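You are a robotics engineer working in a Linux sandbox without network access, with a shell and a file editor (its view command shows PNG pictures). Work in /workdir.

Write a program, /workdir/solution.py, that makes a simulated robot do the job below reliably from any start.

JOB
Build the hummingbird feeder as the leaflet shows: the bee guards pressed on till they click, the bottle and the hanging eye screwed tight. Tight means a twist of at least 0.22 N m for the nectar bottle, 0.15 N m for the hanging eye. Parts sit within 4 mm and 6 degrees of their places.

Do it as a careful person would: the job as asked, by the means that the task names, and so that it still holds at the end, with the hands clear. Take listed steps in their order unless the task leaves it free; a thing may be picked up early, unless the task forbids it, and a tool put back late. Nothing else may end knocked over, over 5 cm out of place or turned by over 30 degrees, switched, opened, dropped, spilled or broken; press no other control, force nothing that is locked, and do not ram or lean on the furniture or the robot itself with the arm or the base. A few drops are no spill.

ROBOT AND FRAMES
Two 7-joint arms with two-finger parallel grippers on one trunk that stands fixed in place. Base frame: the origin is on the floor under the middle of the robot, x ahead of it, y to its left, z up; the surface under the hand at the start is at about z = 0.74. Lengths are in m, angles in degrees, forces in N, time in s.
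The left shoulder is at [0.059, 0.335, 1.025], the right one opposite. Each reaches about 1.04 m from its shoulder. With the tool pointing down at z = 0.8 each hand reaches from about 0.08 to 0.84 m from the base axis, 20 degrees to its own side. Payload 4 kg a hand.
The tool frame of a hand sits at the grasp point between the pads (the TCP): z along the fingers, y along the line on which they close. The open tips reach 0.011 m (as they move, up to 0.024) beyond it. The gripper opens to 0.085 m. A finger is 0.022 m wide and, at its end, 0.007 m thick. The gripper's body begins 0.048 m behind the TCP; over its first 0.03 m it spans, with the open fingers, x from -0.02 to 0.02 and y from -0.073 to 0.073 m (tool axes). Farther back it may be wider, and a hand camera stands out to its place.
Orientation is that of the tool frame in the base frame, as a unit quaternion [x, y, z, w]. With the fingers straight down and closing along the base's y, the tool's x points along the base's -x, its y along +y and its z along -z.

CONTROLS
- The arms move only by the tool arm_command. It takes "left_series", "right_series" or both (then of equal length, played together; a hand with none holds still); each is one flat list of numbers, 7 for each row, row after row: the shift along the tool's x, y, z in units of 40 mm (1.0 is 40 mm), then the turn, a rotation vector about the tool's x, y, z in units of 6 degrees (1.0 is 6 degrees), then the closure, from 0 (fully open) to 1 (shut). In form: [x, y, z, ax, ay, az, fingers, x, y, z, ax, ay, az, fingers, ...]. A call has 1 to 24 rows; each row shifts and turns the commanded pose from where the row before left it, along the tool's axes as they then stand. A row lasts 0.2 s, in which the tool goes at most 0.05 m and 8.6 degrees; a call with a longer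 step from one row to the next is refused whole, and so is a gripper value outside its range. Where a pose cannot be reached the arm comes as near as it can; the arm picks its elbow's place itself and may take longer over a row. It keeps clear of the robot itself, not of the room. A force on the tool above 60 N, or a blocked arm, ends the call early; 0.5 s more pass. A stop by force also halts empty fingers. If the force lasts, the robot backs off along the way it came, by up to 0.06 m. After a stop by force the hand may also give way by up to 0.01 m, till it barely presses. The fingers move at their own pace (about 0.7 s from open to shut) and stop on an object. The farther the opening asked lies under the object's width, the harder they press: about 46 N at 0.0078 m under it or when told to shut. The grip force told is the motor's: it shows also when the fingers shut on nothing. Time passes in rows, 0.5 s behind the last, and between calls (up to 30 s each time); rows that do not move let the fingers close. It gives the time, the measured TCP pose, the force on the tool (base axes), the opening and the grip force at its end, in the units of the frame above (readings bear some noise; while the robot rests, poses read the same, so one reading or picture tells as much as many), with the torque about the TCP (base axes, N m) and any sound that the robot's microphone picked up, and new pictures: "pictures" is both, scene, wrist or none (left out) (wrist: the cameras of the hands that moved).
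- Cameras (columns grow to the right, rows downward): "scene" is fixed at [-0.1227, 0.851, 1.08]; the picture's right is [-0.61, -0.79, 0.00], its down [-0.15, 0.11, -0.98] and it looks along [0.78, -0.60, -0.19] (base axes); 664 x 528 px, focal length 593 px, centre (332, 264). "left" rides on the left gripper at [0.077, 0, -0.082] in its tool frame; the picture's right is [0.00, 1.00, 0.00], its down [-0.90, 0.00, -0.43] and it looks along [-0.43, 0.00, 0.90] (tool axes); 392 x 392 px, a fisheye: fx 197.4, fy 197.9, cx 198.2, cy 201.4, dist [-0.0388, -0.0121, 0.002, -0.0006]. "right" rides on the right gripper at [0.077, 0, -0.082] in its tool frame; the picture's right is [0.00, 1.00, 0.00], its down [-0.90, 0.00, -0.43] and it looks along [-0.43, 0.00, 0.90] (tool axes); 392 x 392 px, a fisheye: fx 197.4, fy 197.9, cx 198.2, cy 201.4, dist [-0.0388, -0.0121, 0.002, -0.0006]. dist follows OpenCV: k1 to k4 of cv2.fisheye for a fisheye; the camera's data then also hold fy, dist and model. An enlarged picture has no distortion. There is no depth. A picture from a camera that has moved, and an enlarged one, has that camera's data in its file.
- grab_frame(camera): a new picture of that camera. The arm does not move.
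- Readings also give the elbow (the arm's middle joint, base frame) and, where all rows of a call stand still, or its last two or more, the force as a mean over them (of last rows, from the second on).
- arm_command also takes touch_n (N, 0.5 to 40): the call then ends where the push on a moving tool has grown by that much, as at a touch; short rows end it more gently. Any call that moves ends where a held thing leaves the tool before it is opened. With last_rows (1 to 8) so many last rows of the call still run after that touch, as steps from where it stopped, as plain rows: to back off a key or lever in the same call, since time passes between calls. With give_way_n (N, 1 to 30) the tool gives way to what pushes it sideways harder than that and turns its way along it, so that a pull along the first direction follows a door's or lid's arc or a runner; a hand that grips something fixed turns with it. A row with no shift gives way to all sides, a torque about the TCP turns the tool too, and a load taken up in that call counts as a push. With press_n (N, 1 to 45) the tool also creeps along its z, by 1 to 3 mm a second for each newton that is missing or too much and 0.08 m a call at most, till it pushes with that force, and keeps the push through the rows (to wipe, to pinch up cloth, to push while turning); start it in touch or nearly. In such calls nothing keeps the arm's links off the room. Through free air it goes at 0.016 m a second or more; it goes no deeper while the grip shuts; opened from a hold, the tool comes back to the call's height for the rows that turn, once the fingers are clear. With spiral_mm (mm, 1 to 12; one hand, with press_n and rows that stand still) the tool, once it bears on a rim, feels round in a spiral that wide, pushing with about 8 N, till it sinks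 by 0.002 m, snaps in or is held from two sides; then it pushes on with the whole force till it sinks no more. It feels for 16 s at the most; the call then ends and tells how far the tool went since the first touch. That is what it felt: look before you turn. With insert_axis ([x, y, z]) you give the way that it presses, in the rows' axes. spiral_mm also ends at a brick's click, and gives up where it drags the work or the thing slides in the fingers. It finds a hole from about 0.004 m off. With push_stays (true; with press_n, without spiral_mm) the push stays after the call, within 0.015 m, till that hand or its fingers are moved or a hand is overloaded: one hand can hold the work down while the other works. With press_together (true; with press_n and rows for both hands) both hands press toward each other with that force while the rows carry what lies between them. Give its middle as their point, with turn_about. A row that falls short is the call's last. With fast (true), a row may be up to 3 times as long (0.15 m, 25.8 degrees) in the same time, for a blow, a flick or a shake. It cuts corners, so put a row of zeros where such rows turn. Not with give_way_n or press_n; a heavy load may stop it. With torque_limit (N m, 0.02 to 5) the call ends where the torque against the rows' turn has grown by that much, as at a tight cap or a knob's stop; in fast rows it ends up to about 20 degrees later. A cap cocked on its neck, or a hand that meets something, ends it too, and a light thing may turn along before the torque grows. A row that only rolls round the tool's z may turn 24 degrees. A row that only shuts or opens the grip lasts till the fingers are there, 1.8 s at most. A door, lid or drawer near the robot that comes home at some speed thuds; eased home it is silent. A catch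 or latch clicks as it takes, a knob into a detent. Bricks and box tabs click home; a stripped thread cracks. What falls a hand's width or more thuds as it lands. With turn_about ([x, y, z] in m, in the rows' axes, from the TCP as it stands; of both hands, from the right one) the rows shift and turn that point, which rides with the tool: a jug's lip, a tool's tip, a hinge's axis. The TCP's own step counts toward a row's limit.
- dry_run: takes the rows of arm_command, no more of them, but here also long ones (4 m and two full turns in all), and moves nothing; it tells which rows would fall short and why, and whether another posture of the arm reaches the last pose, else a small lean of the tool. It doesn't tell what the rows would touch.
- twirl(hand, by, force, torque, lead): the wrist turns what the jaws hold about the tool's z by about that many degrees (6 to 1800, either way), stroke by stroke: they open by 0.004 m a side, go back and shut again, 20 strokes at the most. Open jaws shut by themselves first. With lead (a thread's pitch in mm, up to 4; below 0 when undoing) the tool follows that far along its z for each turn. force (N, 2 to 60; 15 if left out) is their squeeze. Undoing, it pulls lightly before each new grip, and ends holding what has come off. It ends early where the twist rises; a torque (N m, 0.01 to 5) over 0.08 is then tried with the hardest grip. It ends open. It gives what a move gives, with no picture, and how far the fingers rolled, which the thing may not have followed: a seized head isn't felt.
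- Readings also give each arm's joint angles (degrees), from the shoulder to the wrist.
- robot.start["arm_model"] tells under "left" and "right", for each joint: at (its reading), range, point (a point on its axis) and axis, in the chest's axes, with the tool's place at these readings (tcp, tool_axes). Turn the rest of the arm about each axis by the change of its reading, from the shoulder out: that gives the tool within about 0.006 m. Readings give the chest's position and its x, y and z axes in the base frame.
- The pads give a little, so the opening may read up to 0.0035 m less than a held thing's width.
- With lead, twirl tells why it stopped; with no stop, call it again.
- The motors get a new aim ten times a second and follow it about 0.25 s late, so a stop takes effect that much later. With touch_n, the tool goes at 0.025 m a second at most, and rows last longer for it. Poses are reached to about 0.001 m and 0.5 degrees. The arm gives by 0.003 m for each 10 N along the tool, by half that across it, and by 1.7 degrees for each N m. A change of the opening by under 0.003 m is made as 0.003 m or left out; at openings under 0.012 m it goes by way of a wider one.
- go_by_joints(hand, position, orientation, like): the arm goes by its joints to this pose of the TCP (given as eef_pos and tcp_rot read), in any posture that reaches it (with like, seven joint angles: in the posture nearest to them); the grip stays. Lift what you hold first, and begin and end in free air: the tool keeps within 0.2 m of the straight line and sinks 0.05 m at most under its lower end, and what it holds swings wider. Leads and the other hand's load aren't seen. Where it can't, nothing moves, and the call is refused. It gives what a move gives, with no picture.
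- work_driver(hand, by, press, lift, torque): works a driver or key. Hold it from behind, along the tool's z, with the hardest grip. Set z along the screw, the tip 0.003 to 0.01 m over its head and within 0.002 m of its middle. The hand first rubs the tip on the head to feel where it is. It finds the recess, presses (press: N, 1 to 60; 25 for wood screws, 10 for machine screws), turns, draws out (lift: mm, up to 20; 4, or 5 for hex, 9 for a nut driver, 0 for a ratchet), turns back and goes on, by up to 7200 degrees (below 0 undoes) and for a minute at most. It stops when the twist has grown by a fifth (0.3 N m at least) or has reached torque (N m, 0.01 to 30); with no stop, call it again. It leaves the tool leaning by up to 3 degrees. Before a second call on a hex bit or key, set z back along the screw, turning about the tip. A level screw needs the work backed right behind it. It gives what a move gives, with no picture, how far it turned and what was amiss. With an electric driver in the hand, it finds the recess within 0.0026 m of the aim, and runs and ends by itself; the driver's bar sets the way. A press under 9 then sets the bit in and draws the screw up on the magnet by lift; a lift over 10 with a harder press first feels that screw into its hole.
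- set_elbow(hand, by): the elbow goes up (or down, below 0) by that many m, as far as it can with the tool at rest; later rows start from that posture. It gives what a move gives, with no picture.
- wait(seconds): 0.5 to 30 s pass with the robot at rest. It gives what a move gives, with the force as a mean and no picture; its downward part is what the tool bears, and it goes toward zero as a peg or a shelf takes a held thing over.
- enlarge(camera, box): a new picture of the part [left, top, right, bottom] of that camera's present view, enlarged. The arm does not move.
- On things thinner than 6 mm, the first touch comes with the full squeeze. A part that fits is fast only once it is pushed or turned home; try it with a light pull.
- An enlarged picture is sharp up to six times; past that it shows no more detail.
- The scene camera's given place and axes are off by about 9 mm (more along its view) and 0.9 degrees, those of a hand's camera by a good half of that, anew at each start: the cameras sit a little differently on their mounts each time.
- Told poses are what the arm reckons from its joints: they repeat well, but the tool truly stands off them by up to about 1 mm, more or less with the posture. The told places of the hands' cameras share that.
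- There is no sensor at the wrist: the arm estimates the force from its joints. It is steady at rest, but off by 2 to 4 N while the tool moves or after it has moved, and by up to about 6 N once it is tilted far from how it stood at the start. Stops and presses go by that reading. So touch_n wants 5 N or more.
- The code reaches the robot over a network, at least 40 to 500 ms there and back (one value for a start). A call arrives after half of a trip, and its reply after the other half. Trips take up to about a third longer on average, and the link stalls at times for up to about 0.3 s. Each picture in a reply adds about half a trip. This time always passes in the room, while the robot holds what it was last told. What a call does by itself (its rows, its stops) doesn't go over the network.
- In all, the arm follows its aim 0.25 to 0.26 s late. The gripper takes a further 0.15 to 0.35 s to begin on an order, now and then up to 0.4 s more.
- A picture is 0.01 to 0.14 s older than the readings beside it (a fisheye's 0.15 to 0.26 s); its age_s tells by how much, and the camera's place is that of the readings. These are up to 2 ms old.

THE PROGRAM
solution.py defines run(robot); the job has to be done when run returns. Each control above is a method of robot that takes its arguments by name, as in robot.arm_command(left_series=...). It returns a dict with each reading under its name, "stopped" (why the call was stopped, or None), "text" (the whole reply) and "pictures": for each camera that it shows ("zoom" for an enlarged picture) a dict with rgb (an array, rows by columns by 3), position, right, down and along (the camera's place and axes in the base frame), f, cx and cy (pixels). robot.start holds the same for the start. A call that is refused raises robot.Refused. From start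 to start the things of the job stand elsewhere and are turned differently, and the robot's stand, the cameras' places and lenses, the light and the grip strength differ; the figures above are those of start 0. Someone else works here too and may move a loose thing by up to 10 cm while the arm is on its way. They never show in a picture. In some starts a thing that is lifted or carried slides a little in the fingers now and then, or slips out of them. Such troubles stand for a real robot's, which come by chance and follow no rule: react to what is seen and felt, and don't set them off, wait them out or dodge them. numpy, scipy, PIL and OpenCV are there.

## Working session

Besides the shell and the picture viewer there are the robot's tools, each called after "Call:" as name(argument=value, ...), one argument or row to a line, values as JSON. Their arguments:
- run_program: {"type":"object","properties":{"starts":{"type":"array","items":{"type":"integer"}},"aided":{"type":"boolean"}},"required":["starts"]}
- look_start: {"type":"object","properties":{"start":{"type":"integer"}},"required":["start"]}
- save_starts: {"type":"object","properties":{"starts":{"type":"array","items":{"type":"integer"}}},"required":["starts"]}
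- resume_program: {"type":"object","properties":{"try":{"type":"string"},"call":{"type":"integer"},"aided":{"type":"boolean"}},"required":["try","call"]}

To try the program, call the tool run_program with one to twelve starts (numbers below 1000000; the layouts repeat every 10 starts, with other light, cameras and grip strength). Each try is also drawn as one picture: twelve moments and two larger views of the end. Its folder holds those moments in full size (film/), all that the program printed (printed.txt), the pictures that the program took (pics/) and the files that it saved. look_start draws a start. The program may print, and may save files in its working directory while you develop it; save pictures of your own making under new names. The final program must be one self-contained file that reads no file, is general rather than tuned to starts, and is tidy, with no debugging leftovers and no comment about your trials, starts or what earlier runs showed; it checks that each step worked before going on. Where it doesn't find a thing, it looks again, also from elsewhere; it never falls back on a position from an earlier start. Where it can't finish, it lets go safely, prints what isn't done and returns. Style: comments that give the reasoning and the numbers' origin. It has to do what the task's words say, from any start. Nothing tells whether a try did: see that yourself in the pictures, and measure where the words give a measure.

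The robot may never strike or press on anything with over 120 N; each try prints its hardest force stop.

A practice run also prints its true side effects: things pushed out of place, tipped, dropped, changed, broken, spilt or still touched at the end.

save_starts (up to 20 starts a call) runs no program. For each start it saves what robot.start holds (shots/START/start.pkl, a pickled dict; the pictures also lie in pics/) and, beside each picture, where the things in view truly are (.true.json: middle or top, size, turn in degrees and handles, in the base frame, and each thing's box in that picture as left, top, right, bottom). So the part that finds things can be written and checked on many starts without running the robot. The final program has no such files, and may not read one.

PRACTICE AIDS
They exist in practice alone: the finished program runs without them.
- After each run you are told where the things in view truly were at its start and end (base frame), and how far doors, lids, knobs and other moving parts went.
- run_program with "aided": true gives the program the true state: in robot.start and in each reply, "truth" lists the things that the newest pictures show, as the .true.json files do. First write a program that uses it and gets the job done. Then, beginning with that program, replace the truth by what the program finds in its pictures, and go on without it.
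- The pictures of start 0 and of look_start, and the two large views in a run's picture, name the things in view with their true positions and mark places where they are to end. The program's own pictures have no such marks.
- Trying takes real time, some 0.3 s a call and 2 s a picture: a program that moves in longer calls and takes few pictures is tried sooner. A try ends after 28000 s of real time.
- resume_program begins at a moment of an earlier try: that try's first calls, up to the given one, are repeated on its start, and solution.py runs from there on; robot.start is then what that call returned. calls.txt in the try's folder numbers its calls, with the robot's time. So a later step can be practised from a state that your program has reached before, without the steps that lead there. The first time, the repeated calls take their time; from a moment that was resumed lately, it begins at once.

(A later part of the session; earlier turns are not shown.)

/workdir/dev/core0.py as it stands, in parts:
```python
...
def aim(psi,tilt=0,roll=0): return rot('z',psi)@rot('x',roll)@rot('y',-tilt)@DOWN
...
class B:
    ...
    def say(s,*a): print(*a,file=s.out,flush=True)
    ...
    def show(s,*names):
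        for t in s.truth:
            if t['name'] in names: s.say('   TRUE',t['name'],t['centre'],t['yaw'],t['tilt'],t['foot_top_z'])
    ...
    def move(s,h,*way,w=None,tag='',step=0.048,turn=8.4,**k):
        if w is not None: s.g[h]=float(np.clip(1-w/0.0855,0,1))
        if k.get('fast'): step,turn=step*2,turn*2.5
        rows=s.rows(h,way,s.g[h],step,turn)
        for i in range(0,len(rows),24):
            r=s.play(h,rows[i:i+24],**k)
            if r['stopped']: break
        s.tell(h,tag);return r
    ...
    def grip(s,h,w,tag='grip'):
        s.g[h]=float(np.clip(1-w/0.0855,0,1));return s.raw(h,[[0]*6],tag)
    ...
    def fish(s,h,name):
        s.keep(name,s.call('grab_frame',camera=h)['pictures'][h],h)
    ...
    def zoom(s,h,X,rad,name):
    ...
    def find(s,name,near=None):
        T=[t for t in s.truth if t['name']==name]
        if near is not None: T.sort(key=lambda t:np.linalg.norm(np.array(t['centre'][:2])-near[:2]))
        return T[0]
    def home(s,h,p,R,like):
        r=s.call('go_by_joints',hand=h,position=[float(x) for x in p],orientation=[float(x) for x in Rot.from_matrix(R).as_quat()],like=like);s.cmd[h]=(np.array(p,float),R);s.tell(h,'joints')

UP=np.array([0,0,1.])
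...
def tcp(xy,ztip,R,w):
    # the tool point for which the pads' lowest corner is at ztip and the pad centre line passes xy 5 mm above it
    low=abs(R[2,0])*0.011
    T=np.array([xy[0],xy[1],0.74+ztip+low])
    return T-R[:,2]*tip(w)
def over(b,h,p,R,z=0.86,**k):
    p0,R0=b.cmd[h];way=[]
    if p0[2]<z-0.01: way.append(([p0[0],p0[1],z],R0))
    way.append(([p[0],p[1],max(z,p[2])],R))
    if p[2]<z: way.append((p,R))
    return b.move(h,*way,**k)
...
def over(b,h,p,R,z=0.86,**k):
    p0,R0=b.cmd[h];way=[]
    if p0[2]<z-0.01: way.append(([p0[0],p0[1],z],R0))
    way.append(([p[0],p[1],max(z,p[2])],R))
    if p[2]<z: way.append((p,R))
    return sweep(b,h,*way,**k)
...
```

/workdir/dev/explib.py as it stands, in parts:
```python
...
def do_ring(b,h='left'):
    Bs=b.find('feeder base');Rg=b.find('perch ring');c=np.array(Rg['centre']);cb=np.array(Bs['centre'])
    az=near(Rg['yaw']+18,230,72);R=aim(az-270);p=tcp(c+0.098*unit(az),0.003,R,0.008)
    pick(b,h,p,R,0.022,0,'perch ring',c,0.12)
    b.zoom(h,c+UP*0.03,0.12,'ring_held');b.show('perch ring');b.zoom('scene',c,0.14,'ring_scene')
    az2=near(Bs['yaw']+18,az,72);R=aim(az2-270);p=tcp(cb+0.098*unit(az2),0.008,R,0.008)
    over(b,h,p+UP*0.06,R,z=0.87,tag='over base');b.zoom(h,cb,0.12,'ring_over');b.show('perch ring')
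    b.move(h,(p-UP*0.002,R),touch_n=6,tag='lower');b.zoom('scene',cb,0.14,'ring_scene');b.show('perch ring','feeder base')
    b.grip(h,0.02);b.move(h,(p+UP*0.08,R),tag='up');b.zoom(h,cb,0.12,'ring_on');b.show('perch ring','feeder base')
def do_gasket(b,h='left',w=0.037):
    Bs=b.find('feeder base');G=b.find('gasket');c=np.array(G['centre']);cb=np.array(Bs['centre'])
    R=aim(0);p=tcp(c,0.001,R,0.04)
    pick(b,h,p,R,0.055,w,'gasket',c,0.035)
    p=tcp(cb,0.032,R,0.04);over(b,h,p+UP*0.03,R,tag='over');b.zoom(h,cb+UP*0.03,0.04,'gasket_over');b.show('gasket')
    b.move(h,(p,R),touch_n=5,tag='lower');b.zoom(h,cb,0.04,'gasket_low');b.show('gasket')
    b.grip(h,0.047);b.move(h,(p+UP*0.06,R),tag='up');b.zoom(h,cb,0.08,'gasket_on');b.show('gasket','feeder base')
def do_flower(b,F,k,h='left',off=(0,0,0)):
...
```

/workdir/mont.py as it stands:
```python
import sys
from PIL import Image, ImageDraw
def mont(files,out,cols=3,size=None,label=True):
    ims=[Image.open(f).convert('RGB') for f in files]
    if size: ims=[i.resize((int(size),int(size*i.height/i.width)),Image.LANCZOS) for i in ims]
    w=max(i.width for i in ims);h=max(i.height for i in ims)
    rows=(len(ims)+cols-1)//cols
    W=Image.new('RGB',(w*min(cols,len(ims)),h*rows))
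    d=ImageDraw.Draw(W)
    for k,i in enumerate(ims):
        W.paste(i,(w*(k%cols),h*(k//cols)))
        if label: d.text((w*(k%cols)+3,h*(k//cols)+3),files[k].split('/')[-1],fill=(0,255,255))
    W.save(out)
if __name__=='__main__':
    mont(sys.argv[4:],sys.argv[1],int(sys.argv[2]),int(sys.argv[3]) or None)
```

View /tmp/m.png

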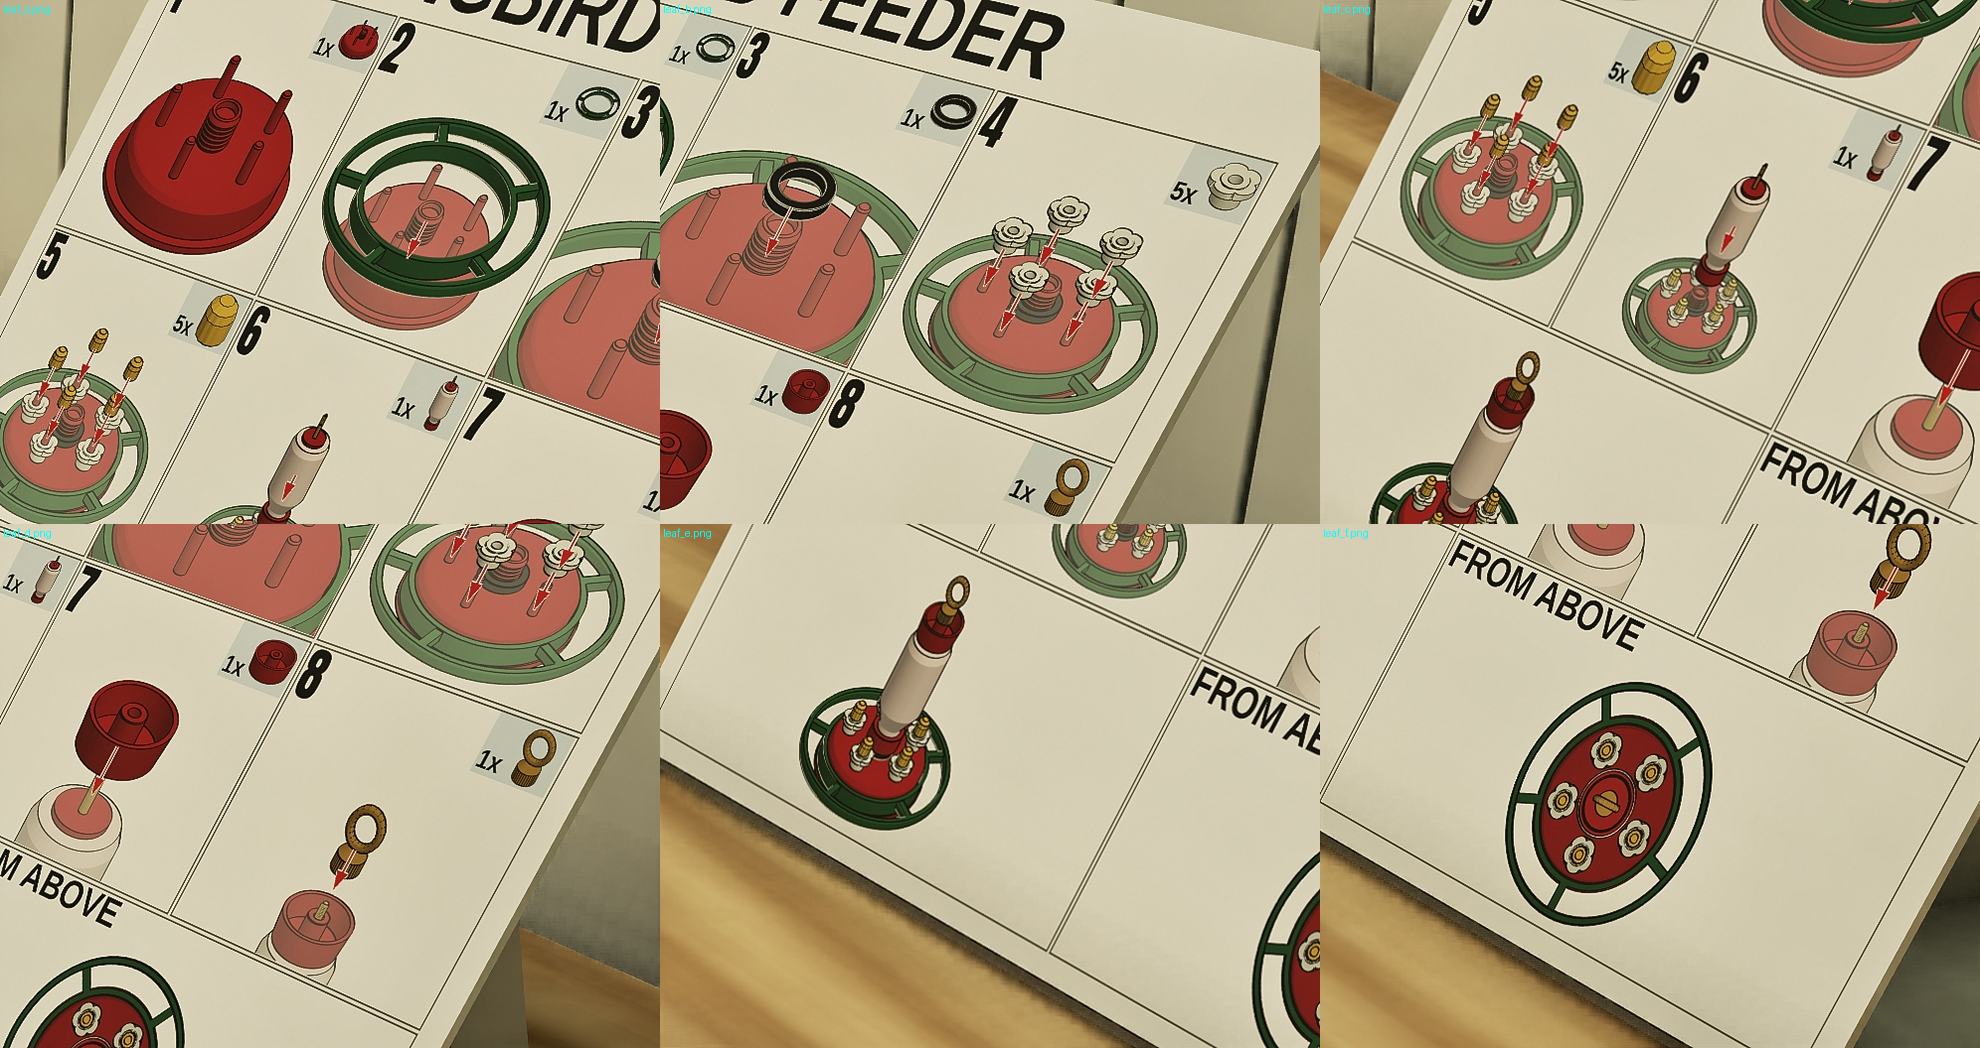

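View /tmp/m2.png

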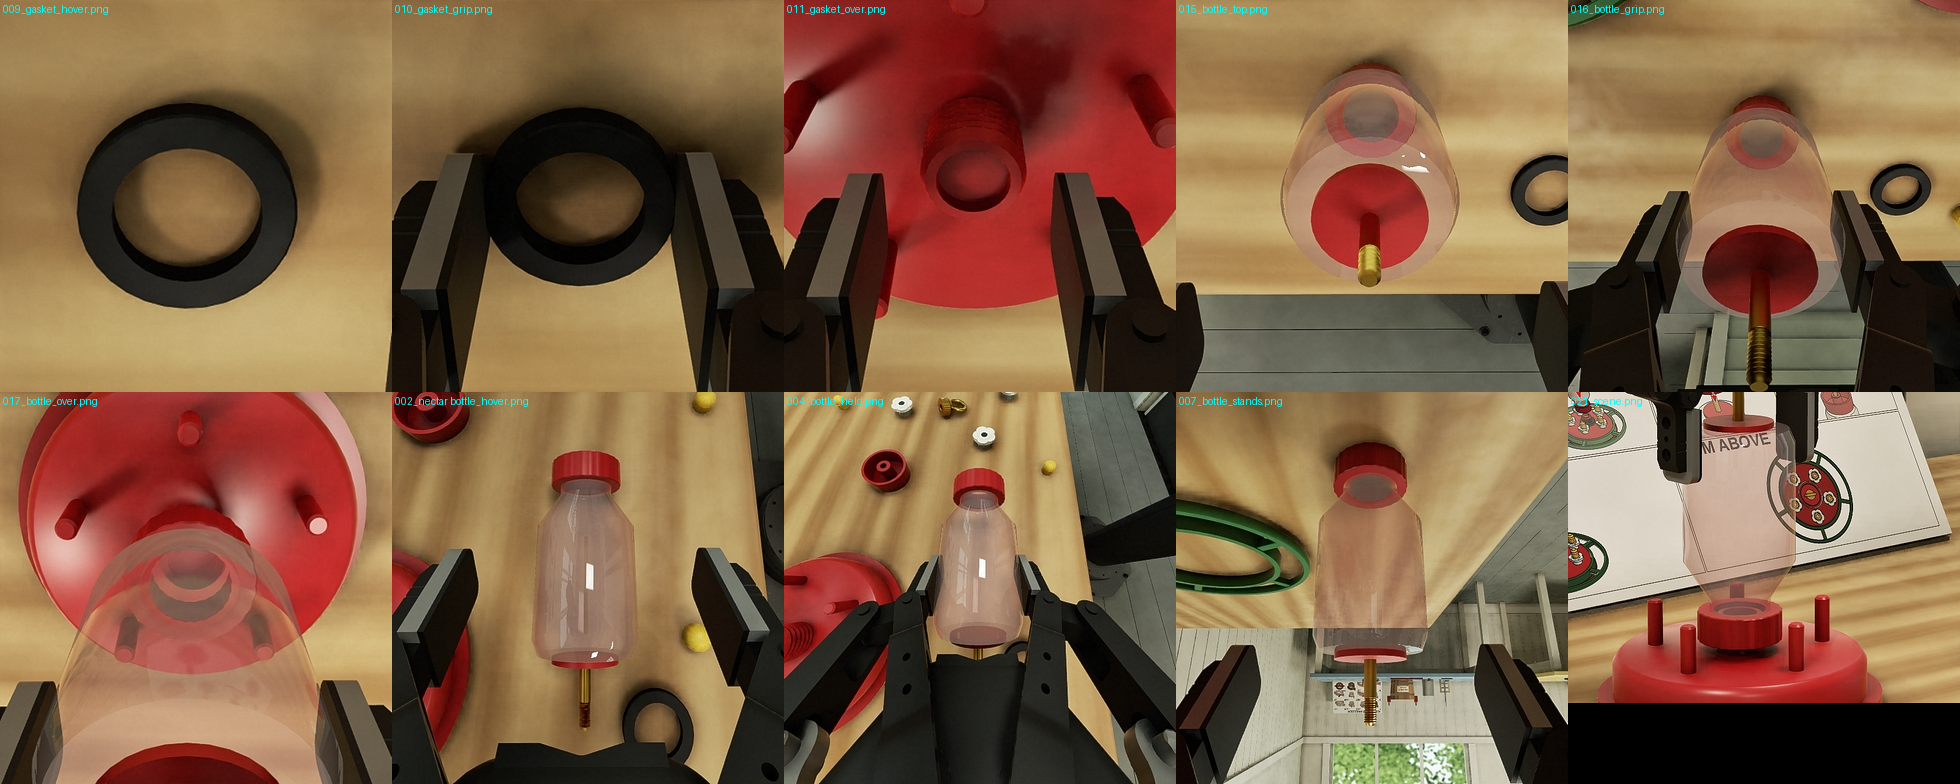

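```bash
cd /workdir && grep -n -i -A12 "hover gasket" runs/007_start10/log.txt | cut -c1-220; cat > dev/exp4.py <<'EOF'
def run(robot):
    b=B(robot);h='left';var={593.4:0,697.3:1,697.6:2}.get(b.scene['f'],3);b.say('var',var,b.scene['f'])
    b.home(h,[0.5,0.3,0.98],aim(0,0),[0,20,0,95,0,65,0])
    b.fish(h,'all')
    Bs=b.find('feeder base');G=b.find('gasket');c=np.array(G['centre']);cb=np.array(Bs['centre'])
    R=aim(90)
    if var<3:
        w=[0.031,0.025,0.016][var]
        p=tcp(c,0.001,R,w);off=np.zeros(3);w0=0.05;w2=0.047
    else:
        w=0.0;off=R[:,1]*0.0139;p=tcp(c+off,0.0025,R,0.01);w0=0.02;w2=0.018
    over(b,h,p+UP*0.05,R,w=w0,tag='hover');b.zoom(h,c,0.035,'hover')
    b.move(h,(p,R),step=0.02,tag='down');b.grip(h,w);b.zoom(h,c,0.035,'grip');b.show('gasket')
    b.move(h,(p+UP*0.01,R),step=0.005,tag='lift');b.zoom(h,c+UP*0.01,0.035,'lift');b.show('gasket')
    b.move(h,(p+UP*0.05,R),step=0.02,tag='lift');b.zoom(h,c+UP*0.05,0.035,'lift');b.show('gasket')
    q=p+(cb-c)*[1,1,0]+UP*0.05
    over(b,h,q+UP*0.01,R,z=0.87,tag='over');b.zoom(h,cb+UP*0.03,0.04,'gasket_over');b.show('gasket');b.zoom('scene',cb+UP*0.03,0.06,'scene')
    b.move(h,(q-UP*0.004,R),touch_n=5,step=0.002,tag='lower');b.zoom(h,cb+UP*0.02,0.04,'gasket_low');b.show('gasket','feeder base');b.zoom('scene',cb+UP*0.03,0.06,'scene')
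    b.grip(h,w2);b.zoom(h,cb+UP*0.02,0.04,'open');b.show('gasket');b.move(h,(q+UP*0.04,R),tag='up');b.zoom(h,cb,0.05,'gasket_on');b.show('gasket','feeder base');b.zoom('scene',cb+UP*0.03,0.06,'scene')
EOF
cat dev/core0.py dev/explib.py dev/explib2.py dev/exp4.py > solution.py
```

```text
20:[31.7] hover gasket l p=[0.5337,0.2735,0.8144] e=[-0.3,-0.5,0.9] [-0.1,0.2,0.0] F=[-0.7,-0.5,0.2] T=[0.0,-0.08,0.12] w=0.0548 gf=0.1 q7=-2.0  
21-    model [ 0.49  0.   43.09 -7.32] true [10.2, 38.7, 5.6, 98.3, -5.3, 43.5, -2.0]
22-[33.3] down l p=[0.5334,0.2737,0.7637] e=[-0.6,-0.3,0.2] [-0.1,0.2,0.0] F=[-0.3,-1.8,1.2] T=[0.24,-0.18,0.23] w=0.0548 gf=0.1 q7=-1.4  
23-[34.7] grip l p=[0.5333,0.2737,0.7639] e=[-0.7,-0.3,0.4] [-0.1,0.2,0.0] F=[-0.6,-2.1,1.2] T=[0.22,-0.23,0.29] w=0.034 gf=1.6 q7=-1.4  
24-   TRUE gasket [0.534, 0.274, 0.743] 101.0 0 [0.74, 0.746]
25-[36.1] lift l p=[0.5332,0.274,0.794] e=[-0.8,0.0,0.5] [-0.1,0.2,0.0] F=[0.2,-1.2,1.1] T=[0.1,-0.19,-0.03] w=0.0336 gf=0.1 q7=-1.8  
26-[38.4] over l p=[0.7201,0.2569,0.8249] e=[0.1,-0.1,0.4] [-0.1,0.2,0.0] F=[0.4,-1.5,0.6] T=[0.23,0.01,0.06] w=0.0336 gf=0.1 q7=-3.6  
27-    model [ 0.67  0.   71.94 -6.73] true [8.3, 60.5, 6.1, 47.6, -5.6, 72.3, -3.6]
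28-   TRUE gasket [0.534, 0.273, 0.743] 104.0 0 [0.74, 0.746]
29-[40.5] lower l p=[0.7202,0.2573,0.7946] e=[0.2,0.3,0.1] [-0.1,0.2,0.0] F=[0.8,-1.5,2.9] T=[0.17,0.09,0.16] w=0.0336 gf=0.0 q7=-3.4  
30-   TRUE gasket [0.534, 0.273, 0.743] 104.0 0 [0.74, 0.746]
31-[42.1] grip l p=[0.72,0.2574,0.7945] e=[0.0,0.4,-0.0] [-0.1,0.2,0.0] F=[0.9,-1.5,2.9] T=[0.18,0.08,0.15] w=0.0468 gf=0.1 q7=-3.4  
32-[43.1] up l p=[0.7192,0.2569,0.8546] e=[-0.8,-0.1,0.1] [-0.1,0.2,0.1] F=[-0.2,-0.5,-0.3] T=[0.05,-0.05,0.07] w=0.0468 gf=0.1 q7=-3.8  
```

Call:
run_program(
  starts=[0,10,20,30],
  aided=true,
)

```text
start 0: the program ran to its end; ended at 28 s after 22 calls; force stops 0; side effects: none; picture: runs/008_start0/film.png
truly, at the start (base frame, m): feeder base middle [0.72, 0.257, 0.767], turned 91.0 degrees; perch ring middle [0.74, 0.492, 0.747], turned -136.0 degrees; gasket middle [0.534, 0.274, 0.743], turned 100.0 degrees; feeder flower middle [0.585, 0.01, 0.747], turned 26.0 degrees; feeder flower middle [0.715, -0.046, 0.747], turned 58.0 degrees; feeder flower middle [0.66, -0.252, 0.747], turned 138.0 degrees; feeder flower middle [0.551, -0.096, 0.747], turned 89.0 degrees; feeder flower middle [0.691, -0.178, 0.747], turned -15.0 degrees; ant moat middle [0.706, 0.077, 0.75], turned -106.0 degrees; bee guard middle [0.521, -0.144, 0.747], turned -50.0 degrees; bee guard middle [0.51, 0.224, 0.747], turned 60.0 degrees; bee guard middle [0.817, -0.051, 0.747], turned 140.0 degrees; bee guard middle [0.763, -0.11, 0.747], turned 180.0 degrees; bee guard middle [0.497, 0.055, 0.747], turned -147.0 degrees; nectar bottle middle [0.58, 0.196, 0.769], turned -86.0 degrees; hanging eye middle [0.636, -0.054, 0.748], turned -54.0 degrees
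truly, at the end (base frame, m): feeder base middle [0.72, 0.257, 0.767], turned 91.0 degrees; perch ring middle [0.74, 0.492, 0.747], turned -136.0 degrees; gasket middle [0.533, 0.274, 0.743], turned 103.0 degrees; feeder flower middle [0.585, 0.01, 0.747], turned 26.0 degrees; feeder flower middle [0.715, -0.046, 0.747], turned 58.0 degrees; feeder flower middle [0.66, -0.252, 0.747], turned 138.0 degrees; feeder flower middle [0.551, -0.096, 0.747], turned 89.0 degrees; feeder flower middle [0.691, -0.178, 0.747], turned -15.0 degrees; ant moat middle [0.706, 0.077, 0.75], turned -106.0 degrees; bee guard middle [0.521, -0.144, 0.747], turned -50.0 degrees; bee guard middle [0.51, 0.224, 0.747], turned 60.0 degrees; bee guard middle [0.817, -0.051, 0.747], turned 140.0 degrees; bee guard middle [0.763, -0.11, 0.747], turned 180.0 degrees; bee guard middle [0.497, 0.055, 0.747], turned -147.0 degrees; nectar bottle middle [0.592, 0.118, 0.769], turned -172.0 degrees; hanging eye middle [0.636, -0.054, 0.748], turned -54.0 degrees

start 10: the program ran to its end; ended at 29 s after 22 calls; force stops 0; side effects: none; picture: runs/008_start10/film.png
truly, at the start (base frame, m): feeder base middle [0.72, 0.257, 0.767], turned 91.0 degrees; perch ring middle [0.74, 0.492, 0.747], turned -136.0 degrees; gasket middle [0.534, 0.274, 0.743], turned 100.0 degrees; feeder flower middle [0.585, 0.01, 0.747], turned 26.0 degrees; feeder flower middle [0.715, -0.046, 0.747], turned 58.0 degrees; feeder flower middle [0.66, -0.252, 0.747], turned 138.0 degrees; feeder flower middle [0.551, -0.096, 0.747], turned 89.0 degrees; feeder flower middle [0.691, -0.178, 0.747], turned -15.0 degrees; ant moat middle [0.706, 0.077, 0.75], turned -106.0 degrees;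 bee guard middle [0.521, -0.144, 0.747], turned -50.0 degrees; bee guard middle [0.511, 0.224, 0.747], turned 60.0 degrees; bee guard middle [0.817, -0.052, 0.747], turned 140.0 degrees; bee guard middle [0.763, -0.11, 0.747], turned 180.0 degrees; bee guard middle [0.497, 0.055, 0.747], turned -147.0 degrees; nectar bottle middle [0.58, 0.196, 0.769], turned -86.0 degrees; hanging eye middle [0.636, -0.055, 0.748], turned -54.0 degrees
truly, at the end (base frame, m): feeder base middle [0.72, 0.257, 0.767], turned 91.0 degrees; perch ring middle [0.74, 0.492, 0.747], turned -136.0 degrees; gasket middle [0.721, 0.257, 0.786], turned 101.0 degrees; feeder flower middle [0.585, 0.01, 0.747], turned 26.0 degrees; feeder flower middle [0.715, -0.046, 0.747], turned 58.0 degrees; feeder flower middle [0.66, -0.252, 0.747], turned 138.0 degrees; feeder flower middle [0.551, -0.096, 0.747], turned 89.0 degrees; feeder flower middle [0.691, -0.178, 0.747], turned -15.0 degrees; ant moat middle [0.706, 0.077, 0.75], turned -106.0 degrees; bee guard middle [0.521, -0.144, 0.747], turned -50.0 degrees; bee guard middle [0.511, 0.224, 0.747], turned 60.0 degrees; bee guard middle [0.817, -0.052, 0.747], turned 140.0 degrees; bee guard middle [0.763, -0.11, 0.747], turned 180.0 degrees; bee guard middle [0.497, 0.055, 0.747], turned -147.0 degrees; nectar bottle middle [0.58, 0.196, 0.769], turned -86.0 degrees; hanging eye middle [0.636, -0.055, 0.748], turned -54.0 degrees

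start 20: the program ran to its end; ended at 30 s after 22 calls; force stops 0; side effects: none; picture: runs/008_start20/film.png
truly, at the start (base frame, m): feeder base middle [0.72, 0.257, 0.767], turned 91.0 degrees; perch ring middle [0.74, 0.492, 0.747], turned -136.0 degrees; gasket middle [0.534, 0.274, 0.743], turned 100.0 degrees; feeder flower middle [0.585, 0.01, 0.747], turned 26.0 degrees; feeder flower middle [0.715, -0.046, 0.747], turned 58.0 degrees; feeder flower middle [0.66, -0.252, 0.747], turned 138.0 degrees; feeder flower middle [0.551, -0.096, 0.747], turned 89.0 degrees; feeder flower middle [0.691, -0.178, 0.747], turned -15.0 degrees; ant moat middle [0.706, 0.077, 0.75], turned -106.0 degrees; bee guard middle [0.521, -0.144, 0.747], turned -50.0 degrees; bee guard middle [0.511, 0.224, 0.747], turned 60.0 degrees; bee guard middle [0.817, -0.052, 0.747], turned 140.0 degrees; bee guard middle [0.763, -0.11, 0.747], turned 180.0 degrees; bee guard middle [0.497, 0.055, 0.747], turned -147.0 degrees; nectar bottle middle [0.58, 0.196, 0.769], turned -86.0 degrees; hanging eye middle [0.636, -0.055, 0.748], turned -54.0 degrees
truly, at the end (base frame, m): feeder base middle [0.72, 0.257, 0.767], turned 91.0 degrees; perch ring middle [0.74, 0.492, 0.747], turned -136.0 degrees; gasket middle [0.72, 0.257, 0.786], turned 103.0 degrees; feeder flower middle [0.585, 0.01, 0.747], turned 26.0 degrees; feeder flower middle [0.715, -0.046, 0.747], turned 58.0 degrees; feeder flower middle [0.66, -0.252, 0.747], turned 138.0 degrees; feeder flower middle [0.551, -0.096, 0.747], turned 89.0 degrees; feeder flower middle [0.691, -0.178, 0.747], turned -15.0 degrees; ant moat middle [0.706, 0.077, 0.75], turned -106.0 degrees; bee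 guard middle [0.521, -0.144, 0.747], turned -50.0 degrees; bee guard middle [0.511, 0.224, 0.747], turned 60.0 degrees; bee guard middle [0.817, -0.052, 0.747], turned 140.0 degrees; bee guard middle [0.763, -0.11, 0.747], turned 180.0 degrees; bee guard middle [0.497, 0.055, 0.747], turned -147.0 degrees; nectar bottle middle [0.58, 0.196, 0.769], turned -86.0 degrees; hanging eye middle [0.636, -0.055, 0.748], turned -54.0 degrees

start 30: the program ran to its end; ended at 31 s after 22 calls; force stops 0; side effects: none; picture: runs/008_start30/film.png
truly, at the start (base frame, m): feeder base middle [0.72, 0.257, 0.767], turned 91.0 degrees; perch ring middle [0.74, 0.492, 0.747], turned -136.0 degrees; gasket middle [0.534, 0.274, 0.743], turned 100.0 degrees; feeder flower middle [0.585, 0.01, 0.747], turned 26.0 degrees; feeder flower middle [0.715, -0.046, 0.747], turned 58.0 degrees; feeder flower middle [0.66, -0.252, 0.747], turned 138.0 degrees; feeder flower middle [0.551, -0.096, 0.747], turned 89.0 degrees; feeder flower middle [0.691, -0.178, 0.747], turned -15.0 degrees; ant moat middle [0.706, 0.077, 0.75], turned -106.0 degrees; bee guard middle [0.521, -0.144, 0.747], turned -50.0 degrees; bee guard middle [0.511, 0.224, 0.747], turned 60.0 degrees; bee guard middle [0.817, -0.052, 0.747], turned 140.0 degrees; bee guard middle [0.763, -0.11, 0.747], turned 180.0 degrees; bee guard middle [0.497, 0.055, 0.747], turned -147.0 degrees; nectar bottle middle [0.58, 0.196, 0.769], turned -86.0 degrees; hanging eye middle [0.636, -0.055, 0.748], turned -54.0 degrees
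truly, at the end (base frame, m): feeder base middle [0.718, 0.257, 0.767], turned 91.0 degrees; perch ring middle [0.74, 0.492, 0.747], turned -136.0 degrees; gasket middle [0.717, 0.256, 0.773], turned 110.0 degrees; feeder flower middle [0.585, 0.01, 0.747], turned 26.0 degrees; feeder flower middle [0.715, -0.046, 0.747], turned 58.0 degrees; feeder flower middle [0.66, -0.252, 0.747], turned 138.0 degrees; feeder flower middle [0.551, -0.096, 0.747], turned 89.0 degrees; feeder flower middle [0.691, -0.178, 0.747], turned -15.0 degrees; ant moat middle [0.706, 0.077, 0.75], turned -106.0 degrees; bee guard middle [0.521, -0.144, 0.747], turned -50.0 degrees; bee guard middle [0.511, 0.224, 0.747], turned 60.0 degrees; bee guard middle [0.817, -0.052, 0.747], turned 140.0 degrees; bee guard middle [0.763, -0.11, 0.747], turned 180.0 degrees; bee guard middle [0.497, 0.055, 0.747], turned -147.0 degrees; nectar bottle middle [0.58, 0.196, 0.769], turned -86.0 degrees; hanging eye middle [0.636, -0.055, 0.748], turned -54.0 degrees
```

```bash
cd /workdir && for s in 0 10 20 30; do grep -v model runs/008_start$s/log.txt | cut -c1-200 | sed 's/T=\[[^]]*\]//' | tail -19; done; python3 mont.py /tmp/m.png 7 280 $(for s in 0 10 20 30; do ls runs/008_start$s/00[3469]*.png runs/008_start$s/008*.png runs/008_start$s/01[12]*.png | sort; done)
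```

```text
[8.3] joints l p=[0.5002,0.3,0.9805] e=[0.2,0.0,0.5] [0.0,0.1,-0.2] F=[-1.1,-0.7,0.5]  w=0.0852 gf=0.0 q7=-3.8  
[11.9] hover l p=[0.5341,0.2745,0.8147] e=[0.1,0.5,0.1] [-0.2,0.1,0.0] F=[-1.5,-0.2,1.2]  w=0.0504 gf=0.0 q7=-82.1  
[13.6] down l p=[0.5341,0.2739,0.7641] e=[0.1,-0.1,-0.5] [-0.2,0.1,-0.1] F=[-1.8,0.9,2.9]  w=0.0504 gf=0.1 q7=-80.2  
[15.1] grip l p=[0.5341,0.2739,0.7645] e=[0.1,-0.1,-0.1] [-0.2,0.1,-0.1] F=[-1.8,0.7,3.2]  w=0.0321 gf=2.5 q7=-80.2  
   TRUE gasket [0.534, 0.274, 0.743] 101.0 0 [0.74, 0.746]
[16.8] lift l p=[0.5339,0.2737,0.7744] e=[-0.1,-0.3,-0.2] [-0.2,0.0,-0.1] F=[-1.5,-0.2,0.6]  w=0.0312 gf=0.0 q7=-80.6  
   TRUE gasket [0.533, 0.274, 0.743] 103.0 0 [0.74, 0.746]
[18.4] lift l p=[0.5341,0.2735,0.8147] e=[0.1,-0.5,0.1] [-0.2,0.0,-0.2] F=[-1.6,-0.4,0.0]  w=0.0312 gf=0.1 q7=-81.9  
   TRUE gasket [0.533, 0.274, 0.743] 103.0 0 [0.74, 0.746]
[21.0] over l p=[0.7212,0.2562,0.8269] e=[1.2,-0.8,2.3] [-0.1,-0.1,-0.2] F=[0.1,-0.2,0.4]  w=0.0312 gf=0.0 q7=-87.9  
   TRUE gasket [0.533, 0.274, 0.743] 103.0 0 [0.74, 0.746]
[24.2] lower l p=[0.7197,0.2572,0.8106] e=[-0.3,0.2,0.0] [0.0,0.0,-0.2] F=[-1.4,0.6,0.9]  w=0.0312 gf=0.1 q7=-87.7  
   TRUE feeder base [0.72, 0.257, 0.767] 91.0 0 [0.74, 0.794]
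   TRUE gasket [0.533, 0.274, 0.743] 103.0 0 [0.74, 0.746]
[26.4] grip l p=[0.7199,0.2572,0.811] e=[-0.1,0.2,0.4] [0.0,0.0,-0.2] F=[-1.3,0.7,0.9]  w=0.0471 gf=0.1 q7=-87.7  
   TRUE gasket [0.533, 0.274, 0.743] 103.0 0 [0.74, 0.746]
[27.7] up l p=[0.7194,0.2574,0.8543] e=[-0.6,0.4,-0.3] [0.2,-0.0,-0.1] F=[-0.7,-1.2,1.3]  w=0.0471 gf=0.2 q7=-88.4  
   TRUE feeder base [0.72, 0.257, 0.767] 91.0 0 [0.74, 0.794]
   TRUE gasket [0.533, 0.274, 0.743] 103.0 0 [0.74, 0.746]
[8.7] joints l p=[0.5,0.3001,0.9797] e=[0.0,0.1,-0.3] [0.0,0.1,-0.1] F=[-1.6,-1.6,2.0]  w=0.0852 gf=0.0 q7=-4.0  
[12.4] hover l p=[0.5336,0.2742,0.8145] e=[-0.4,0.2,-0.5] [-0.1,0.2,0.0] F=[-1.1,-1.2,0.8]  w=0.0504 gf=0.1 q7=-82.4  
[14.0] down l p=[0.5339,0.274,0.7653] e=[-0.1,0.0,0.3] [-0.1,0.2,-0.2] F=[0.2,-1.0,1.6]  w=0.0504 gf=0.0 q7=-80.5  
[15.2] grip l p=[0.5339,0.274,0.7653] e=[-0.1,0.0,0.3] [-0.1,0.1,-0.2] F=[-0.4,-1.0,1.8]  w=0.024 gf=4.9 q7=-80.4  
   TRUE gasket [0.534, 0.274, 0.743] 105.0 0 [0.74, 0.746]
[16.7] lift l p=[0.5336,0.2739,0.7751] e=[-0.4,-0.1,0.1] [-0.1,0.1,-0.2] F=[-0.6,-0.3,0.1]  w=0.0244 gf=4.8 q7=-80.8  
   TRUE gasket [0.534, 0.273, 0.753] 105.0 0 [0.75, 0.756]
[18.3] lift l p=[0.5342,0.2739,0.8156] e=[0.2,-0.1,0.6] [-0.1,0.1,-0.2] F=[-1.4,0.9,1.1]  w=0.0244 gf=4.9 q7=-82.1  
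   TRUE gasket [0.535, 0.273, 0.793] 105.0 0 [0.79, 0.796]
[20.8] over l p=[0.7217,0.2566,0.8276] e=[1.7,-0.4,2.6] [-0.2,0.0,-0.2] F=[-0.4,-2.8,0.5]  w=0.0244 gf=4.5 q7=-88.0  
   TRUE gasket [0.72, 0.257, 0.801] 105.0 0 [0.798, 0.804]
[24.1] lower l p=[0.7203,0.2568,0.8147] e=[0.0,0.0,0.0] [0.0,0.0,0.0] F=[0.3,-1.7,2.3]  w=0.024 gf=4.4 q7=-87.8 stopped in row 8 (left hand): the force on the tool changed by as much
   TRUE feeder base [0.72, 0.257, 0.767] 91.0 0 [0.74, 0.794]
   TRUE gasket [0.721, 0.256, 0.793] 105.0 0 [0.79, 0.796]
[26.2] grip l p=[0.7205,0.2568,0.8151] e=[0.2,0.0,0.4] [-0.0,-0.2,0.0] F=[0.3,-1.7,2.5]  w=0.0472 gf=0.1 q7=-87.8  
   TRUE gasket [0.722, 0.257, 0.787] 102.0 22 [0.775, 0.799]
[28.1] up l p=[0.7193,0.2566,0.8543] e=[-0.7,-0.4,-0.7] [-0.0,-0.3,0.4] F=[0.0,0.0,-0.6]  w=0.0472 gf=0.2 q7=-88.8  
   TRUE feeder base [0.72, 0.257, 0.767] 91.0 0 [0.74, 0.794]
   TRUE gasket [0.721, 0.257, 0.786] 101.0 22 [0.774, 0.798]
[8.5] joints l p=[0.5,0.2996,0.9804] e=[0.0,-0.4,0.4] [0.2,0.0,-0.1] F=[-1.7,0.2,-0.6]  w=0.0851 gf=0.1 q7=-4.0  
[12.1] hover l p=[0.5343,0.2743,0.8149] e=[0.3,0.3,-0.6] [0.0,0.3,0.1] F=[-3.1,-0.4,-1.3]  w=0.0506 gf=0.0 q7=-82.2  
[13.8] down l p=[0.5336,0.2738,0.765] e=[-0.4,-0.2,-0.5] [0.0,0.3,0.1] F=[-0.9,0.2,-1.7]  w=0.0506 gf=0.0 q7=-80.4  
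[15.4] grip l p=[0.5338,0.2738,0.766] e=[-0.2,-0.2,0.5] [0.1,0.2,0.1] F=[-1.7,-0.8,0.4]  w=0.0198 gf=25.0 q7=-80.5  
   TRUE gasket [0.534, 0.274, 0.743] 105.0 0 [0.74, 0.746]
[17.1] lift l p=[0.5341,0.274,0.7754] e=[0.1,0.0,-0.1] [0.0,0.2,0.1] F=[-2.8,1.5,-1.4]  w=0.0195 gf=24.8 q7=-80.7  
   TRUE gasket [0.534, 0.274, 0.752] 105.0 0 [0.749, 0.756]
[18.7] lift l p=[0.5335,0.2743,0.815] e=[-0.5,0.3,-0.5] [0.0,0.3,0.0] F=[-2.2,1.9,-3.1]  w=0.0195 gf=25.1 q7=-82.0  
   TRUE gasket [0.534, 0.274, 0.792] 105.0 0 [0.789, 0.795]
[21.4] over l p=[0.7194,0.2568,0.8247] e=[-0.6,-0.2,-0.8] [0.0,0.2,0.0] F=[-2.6,0.7,-2.9]  w=0.0195 gf=24.6 q7=-87.9  
   TRUE gasket [0.719, 0.257, 0.802] 105.0 0 [0.799, 0.806]
[24.8] lower l p=[0.7202,0.2572,0.8158] e=[0.0,0.0,0.0] [0.0,0.0,0.0] F=[-2.7,-0.2,-0.4]  w=0.0195 gf=25.1 q7=-87.8 stopped in row 8 (left hand): the force on the tool changed by as
   TRUE feeder base [0.72, 0.257, 0.767] 91.0 0 [0.74, 0.794]
   TRUE gasket [0.72, 0.257, 0.793] 105.0 0 [0.79, 0.796]
[27.3] grip l p=[0.7202,0.2572,0.8157] e=[0.0,0.0,-0.1] [0.0,0.0,0.0] F=[-2.7,-0.3,-0.7]  w=0.0474 gf=0.1 q7=-87.8  
   TRUE gasket [0.72, 0.257, 0.787] 103.0 20 [0.775, 0.799]
[28.8] up l p=[0.7199,0.2563,0.8568] e=[-0.1,-0.7,1.3] [-0.0,0.0,0.0] F=[-1.5,0.9,-2.2]  w=0.0474 gf=0.1 q7=-88.4  
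   TRUE feeder base [0.72, 0.257, 0.767] 91.0 0 [0.74, 0.794]
   TRUE gasket [0.72, 0.257, 0.786] 103.0 21 [0.774, 0.799]
[8.6] joints l p=[0.5003,0.3002,0.9799] e=[0.3,0.2,-0.1] [-0.2,0.0,-0.3] F=[2.0,-1.9,1.2]  w=0.0853 gf=0.1 q7=-2.9  
[12.3] hover l p=[0.5477,0.274,0.8167] e=[-0.2,0.0,-0.3] [-0.1,0.1,0.0] F=[-1.4,-2.0,1.0]  w=0.02 gf=0.1 q7=-82.1  
[14.2] down l p=[0.5478,0.2739,0.7666] e=[-0.1,-0.1,-0.4] [-0.2,0.0,-0.1] F=[1.6,0.6,2.3]  w=0.02 gf=0.0 q7=-80.3  
[15.8] grip l p=[0.5475,0.2742,0.7666] e=[-0.4,0.2,-0.4] [-0.2,0.0,-0.1] F=[1.7,0.4,2.1]  w=0.0107 gf=46.2 q7=-80.2  
   TRUE gasket [0.533, 0.274, 0.743] 99.0 0 [0.74, 0.746]
[17.6] lift l p=[0.5476,0.274,0.7771] e=[-0.3,0.0,0.1] [-0.2,0.0,-0.1] F=[0.9,-0.5,-0.7]  w=0.0107 gf=46.0 q7=-80.6  
   TRUE gasket [0.534, 0.274, 0.754] 99.0 0 [0.751, 0.757]
[19.5] lift l p=[0.5482,0.2735,0.8166] e=[0.3,-0.5,-0.4] [-0.2,0.0,-0.1] F=[1.0,-0.5,1.1]  w=0.0107 gf=45.8 q7=-81.9  
   TRUE gasket [0.533, 0.274, 0.793] 99.0 0 [0.79, 0.796]
[22.4] over l p=[0.7337,0.2572,0.8263] e=[-0.2,0.2,-0.7] [-0.1,0.1,-0.1] F=[-0.4,-0.4,2.4]  w=0.0107 gf=45.9 q7=-88.5  
   TRUE gasket [0.72, 0.257, 0.803] 99.0 0 [0.8, 0.806]
[25.6] lower l p=[0.734,0.2567,0.8143] e=[0.1,-0.3,1.3] [-0.2,0.0,-0.1] F=[-0.5,-1.6,6.0]  w=0.0107 gf=46.2 q7=-88.4  
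   TRUE feeder base [0.72, 0.257, 0.767] 91.0 0 [0.74, 0.794]
   TRUE gasket [0.72, 0.257, 0.791] 99.0 0 [0.788, 0.794]
[28.1] grip l p=[0.7343,0.2566,0.8142] e=[0.4,-0.4,1.2] [-0.1,-0.1,-0.2] F=[0.5,-1.4,6.6]  w=0.0183 gf=0.2 q7=-88.4  
   TRUE gasket [0.717, 0.256, 0.773] 110.0 0 [0.77, 0.776]
[30.2] up l p=[0.7339,0.257,0.8553] e=[0.0,0.0,-1.7] [-0.2,0.0,-0.2] F=[0.9,-1.8,2.4]  w=0.0183 gf=0.0 q7=-89.0  
   TRUE feeder base [0.718, 0.257, 0.767] 91.0 0 [0.74, 0.794]
   TRUE gasket [0.717, 0.256, 0.773] 110.0 0 [0.77, 0.776]
```

View /tmp/m.png

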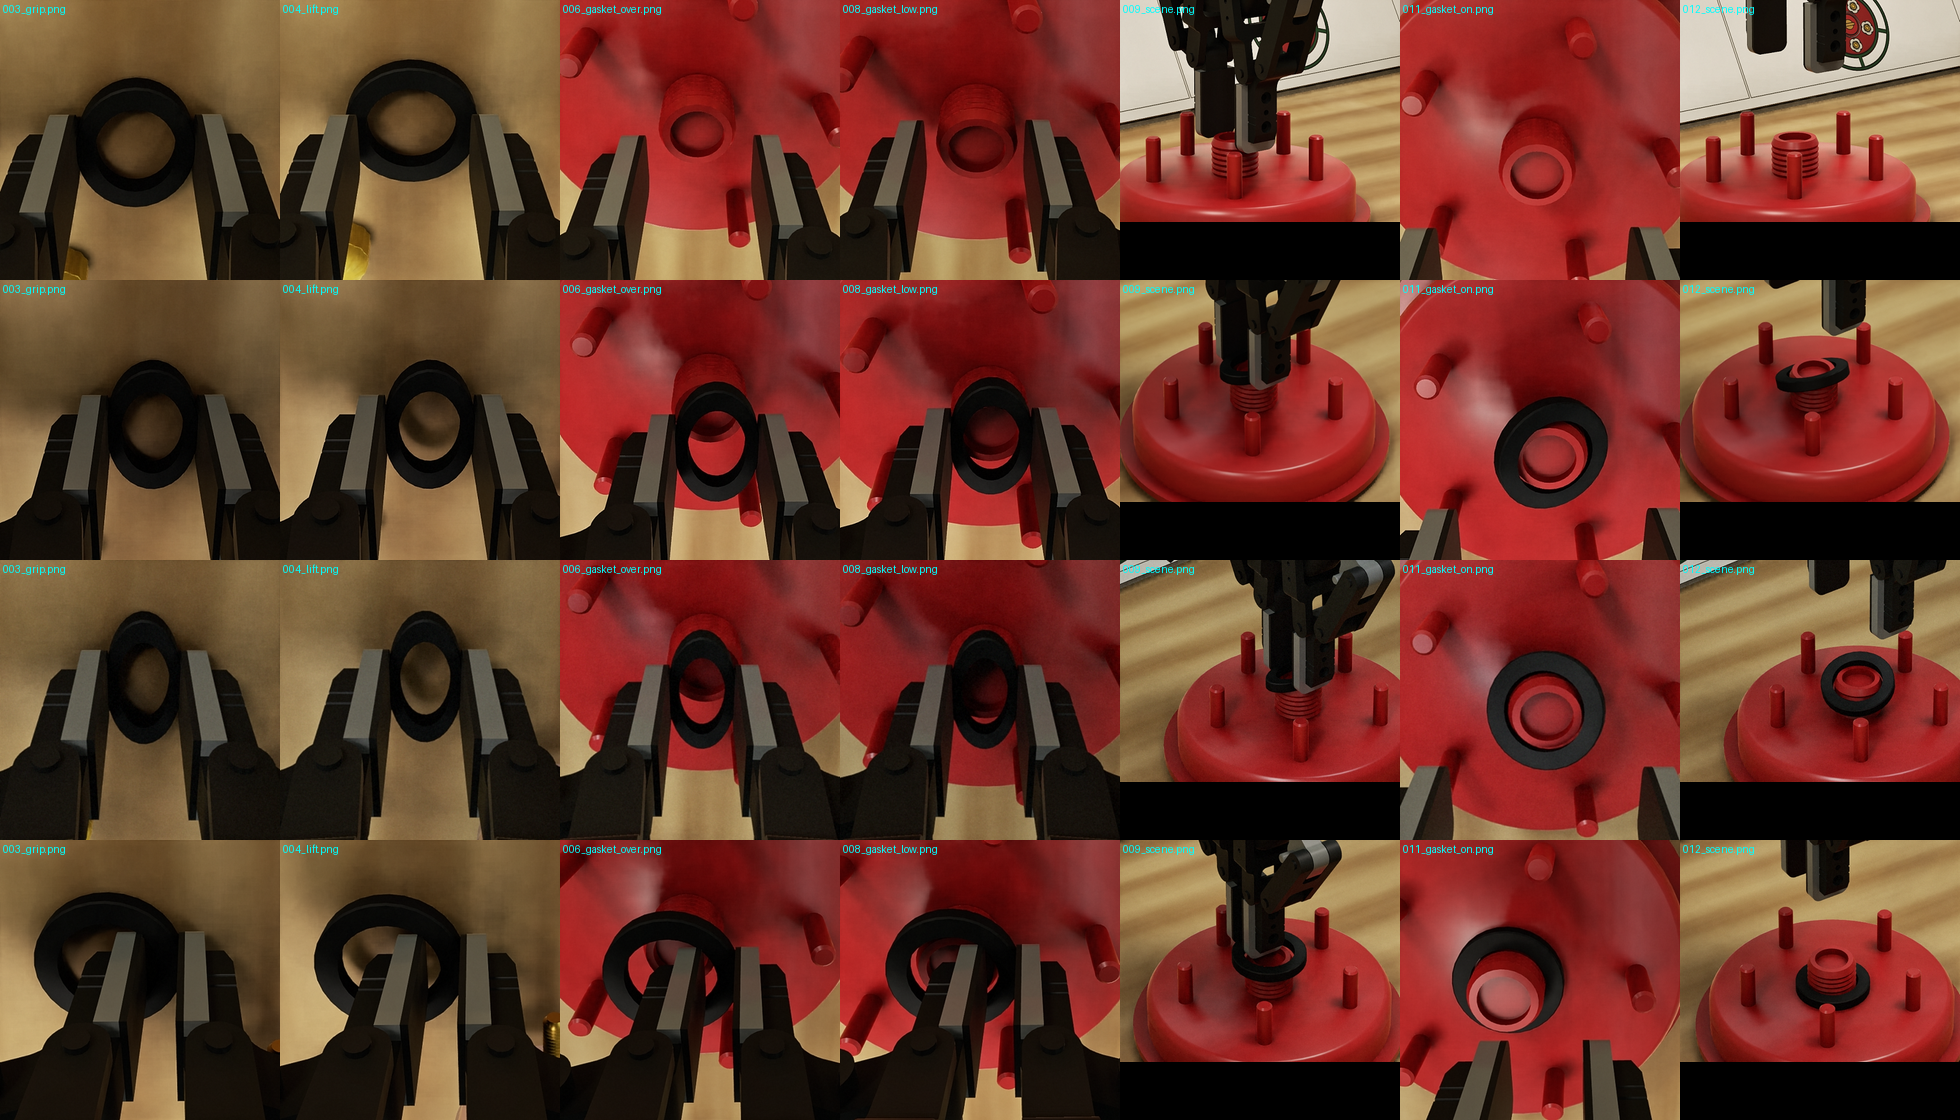

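```bash
cd /workdir && python3 -c "
import pickle,glob
for f in sorted(glob.glob('runs/008_start0/*.pkl')):
    d=pickle.load(open(f,'rb'));print(f,d['read']['clock'],[(t['centre'],t['yaw']) for t in d['truth'] if t['name']=='nectar bottle'])
"; cat runs/008_start0/calls.txt | cut -c1-150; python3 mont.py /tmp/m.png 4 480 runs/008_start0/film/*
```

```text
runs/008_start0/001_all.pkl 8.3 [([0.58, 0.196, 0.769], -86.0)]
runs/008_start0/002_hover.pkl 11.9 [([0.591, 0.127, 0.769], -172.0)]
runs/008_start0/003_grip.pkl 15.1 [([0.592, 0.118, 0.769], -172.0)]
runs/008_start0/004_lift.pkl 16.8 [([0.592, 0.118, 0.769], -172.0)]
runs/008_start0/005_lift.pkl 18.4 [([0.592, 0.118, 0.769], -172.0)]
runs/008_start0/006_gasket_over.pkl 21.0 [([0.592, 0.118, 0.769], -172.0)]
runs/008_start0/007_scene.pkl 21.0 [([0.592, 0.118, 0.769], -172.0)]
runs/008_start0/008_gasket_low.pkl 24.2 [([0.592, 0.118, 0.769], -172.0)]
runs/008_start0/009_scene.pkl 24.2 [([0.592, 0.118, 0.769], -172.0)]
runs/008_start0/010_open.pkl 26.4 [([0.592, 0.118, 0.769], -172.0)]
runs/008_start0/011_gasket_on.pkl 27.7 [([0.592, 0.118, 0.769], -172.0)]
runs/008_start0/012_scene.pkl 27.7 [([0.592, 0.118, 0.769], -172.0)]
1 8.3 s go_by_joints
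2 8.5 s grab_frame
3 11.9 s arm_command
4 12.1 s enlarge
5 13.6 s arm_command
6 15.1 s arm_command
7 15.3 s enlarge
8 16.8 s arm_command
9 16.9 s enlarge
10 18.4 s arm_command
11 18.6 s enlarge
12 21.0 s arm_command
13 21.2 s enlarge
14 21.6 s enlarge
15 24.2 s arm_command
16 24.4 s enlarge
17 24.8 s enlarge
18 26.4 s arm_command
19 26.6 s enlarge
20 27.7 s arm_command
21 27.9 s enlarge
22 28.3 s enlarge
```

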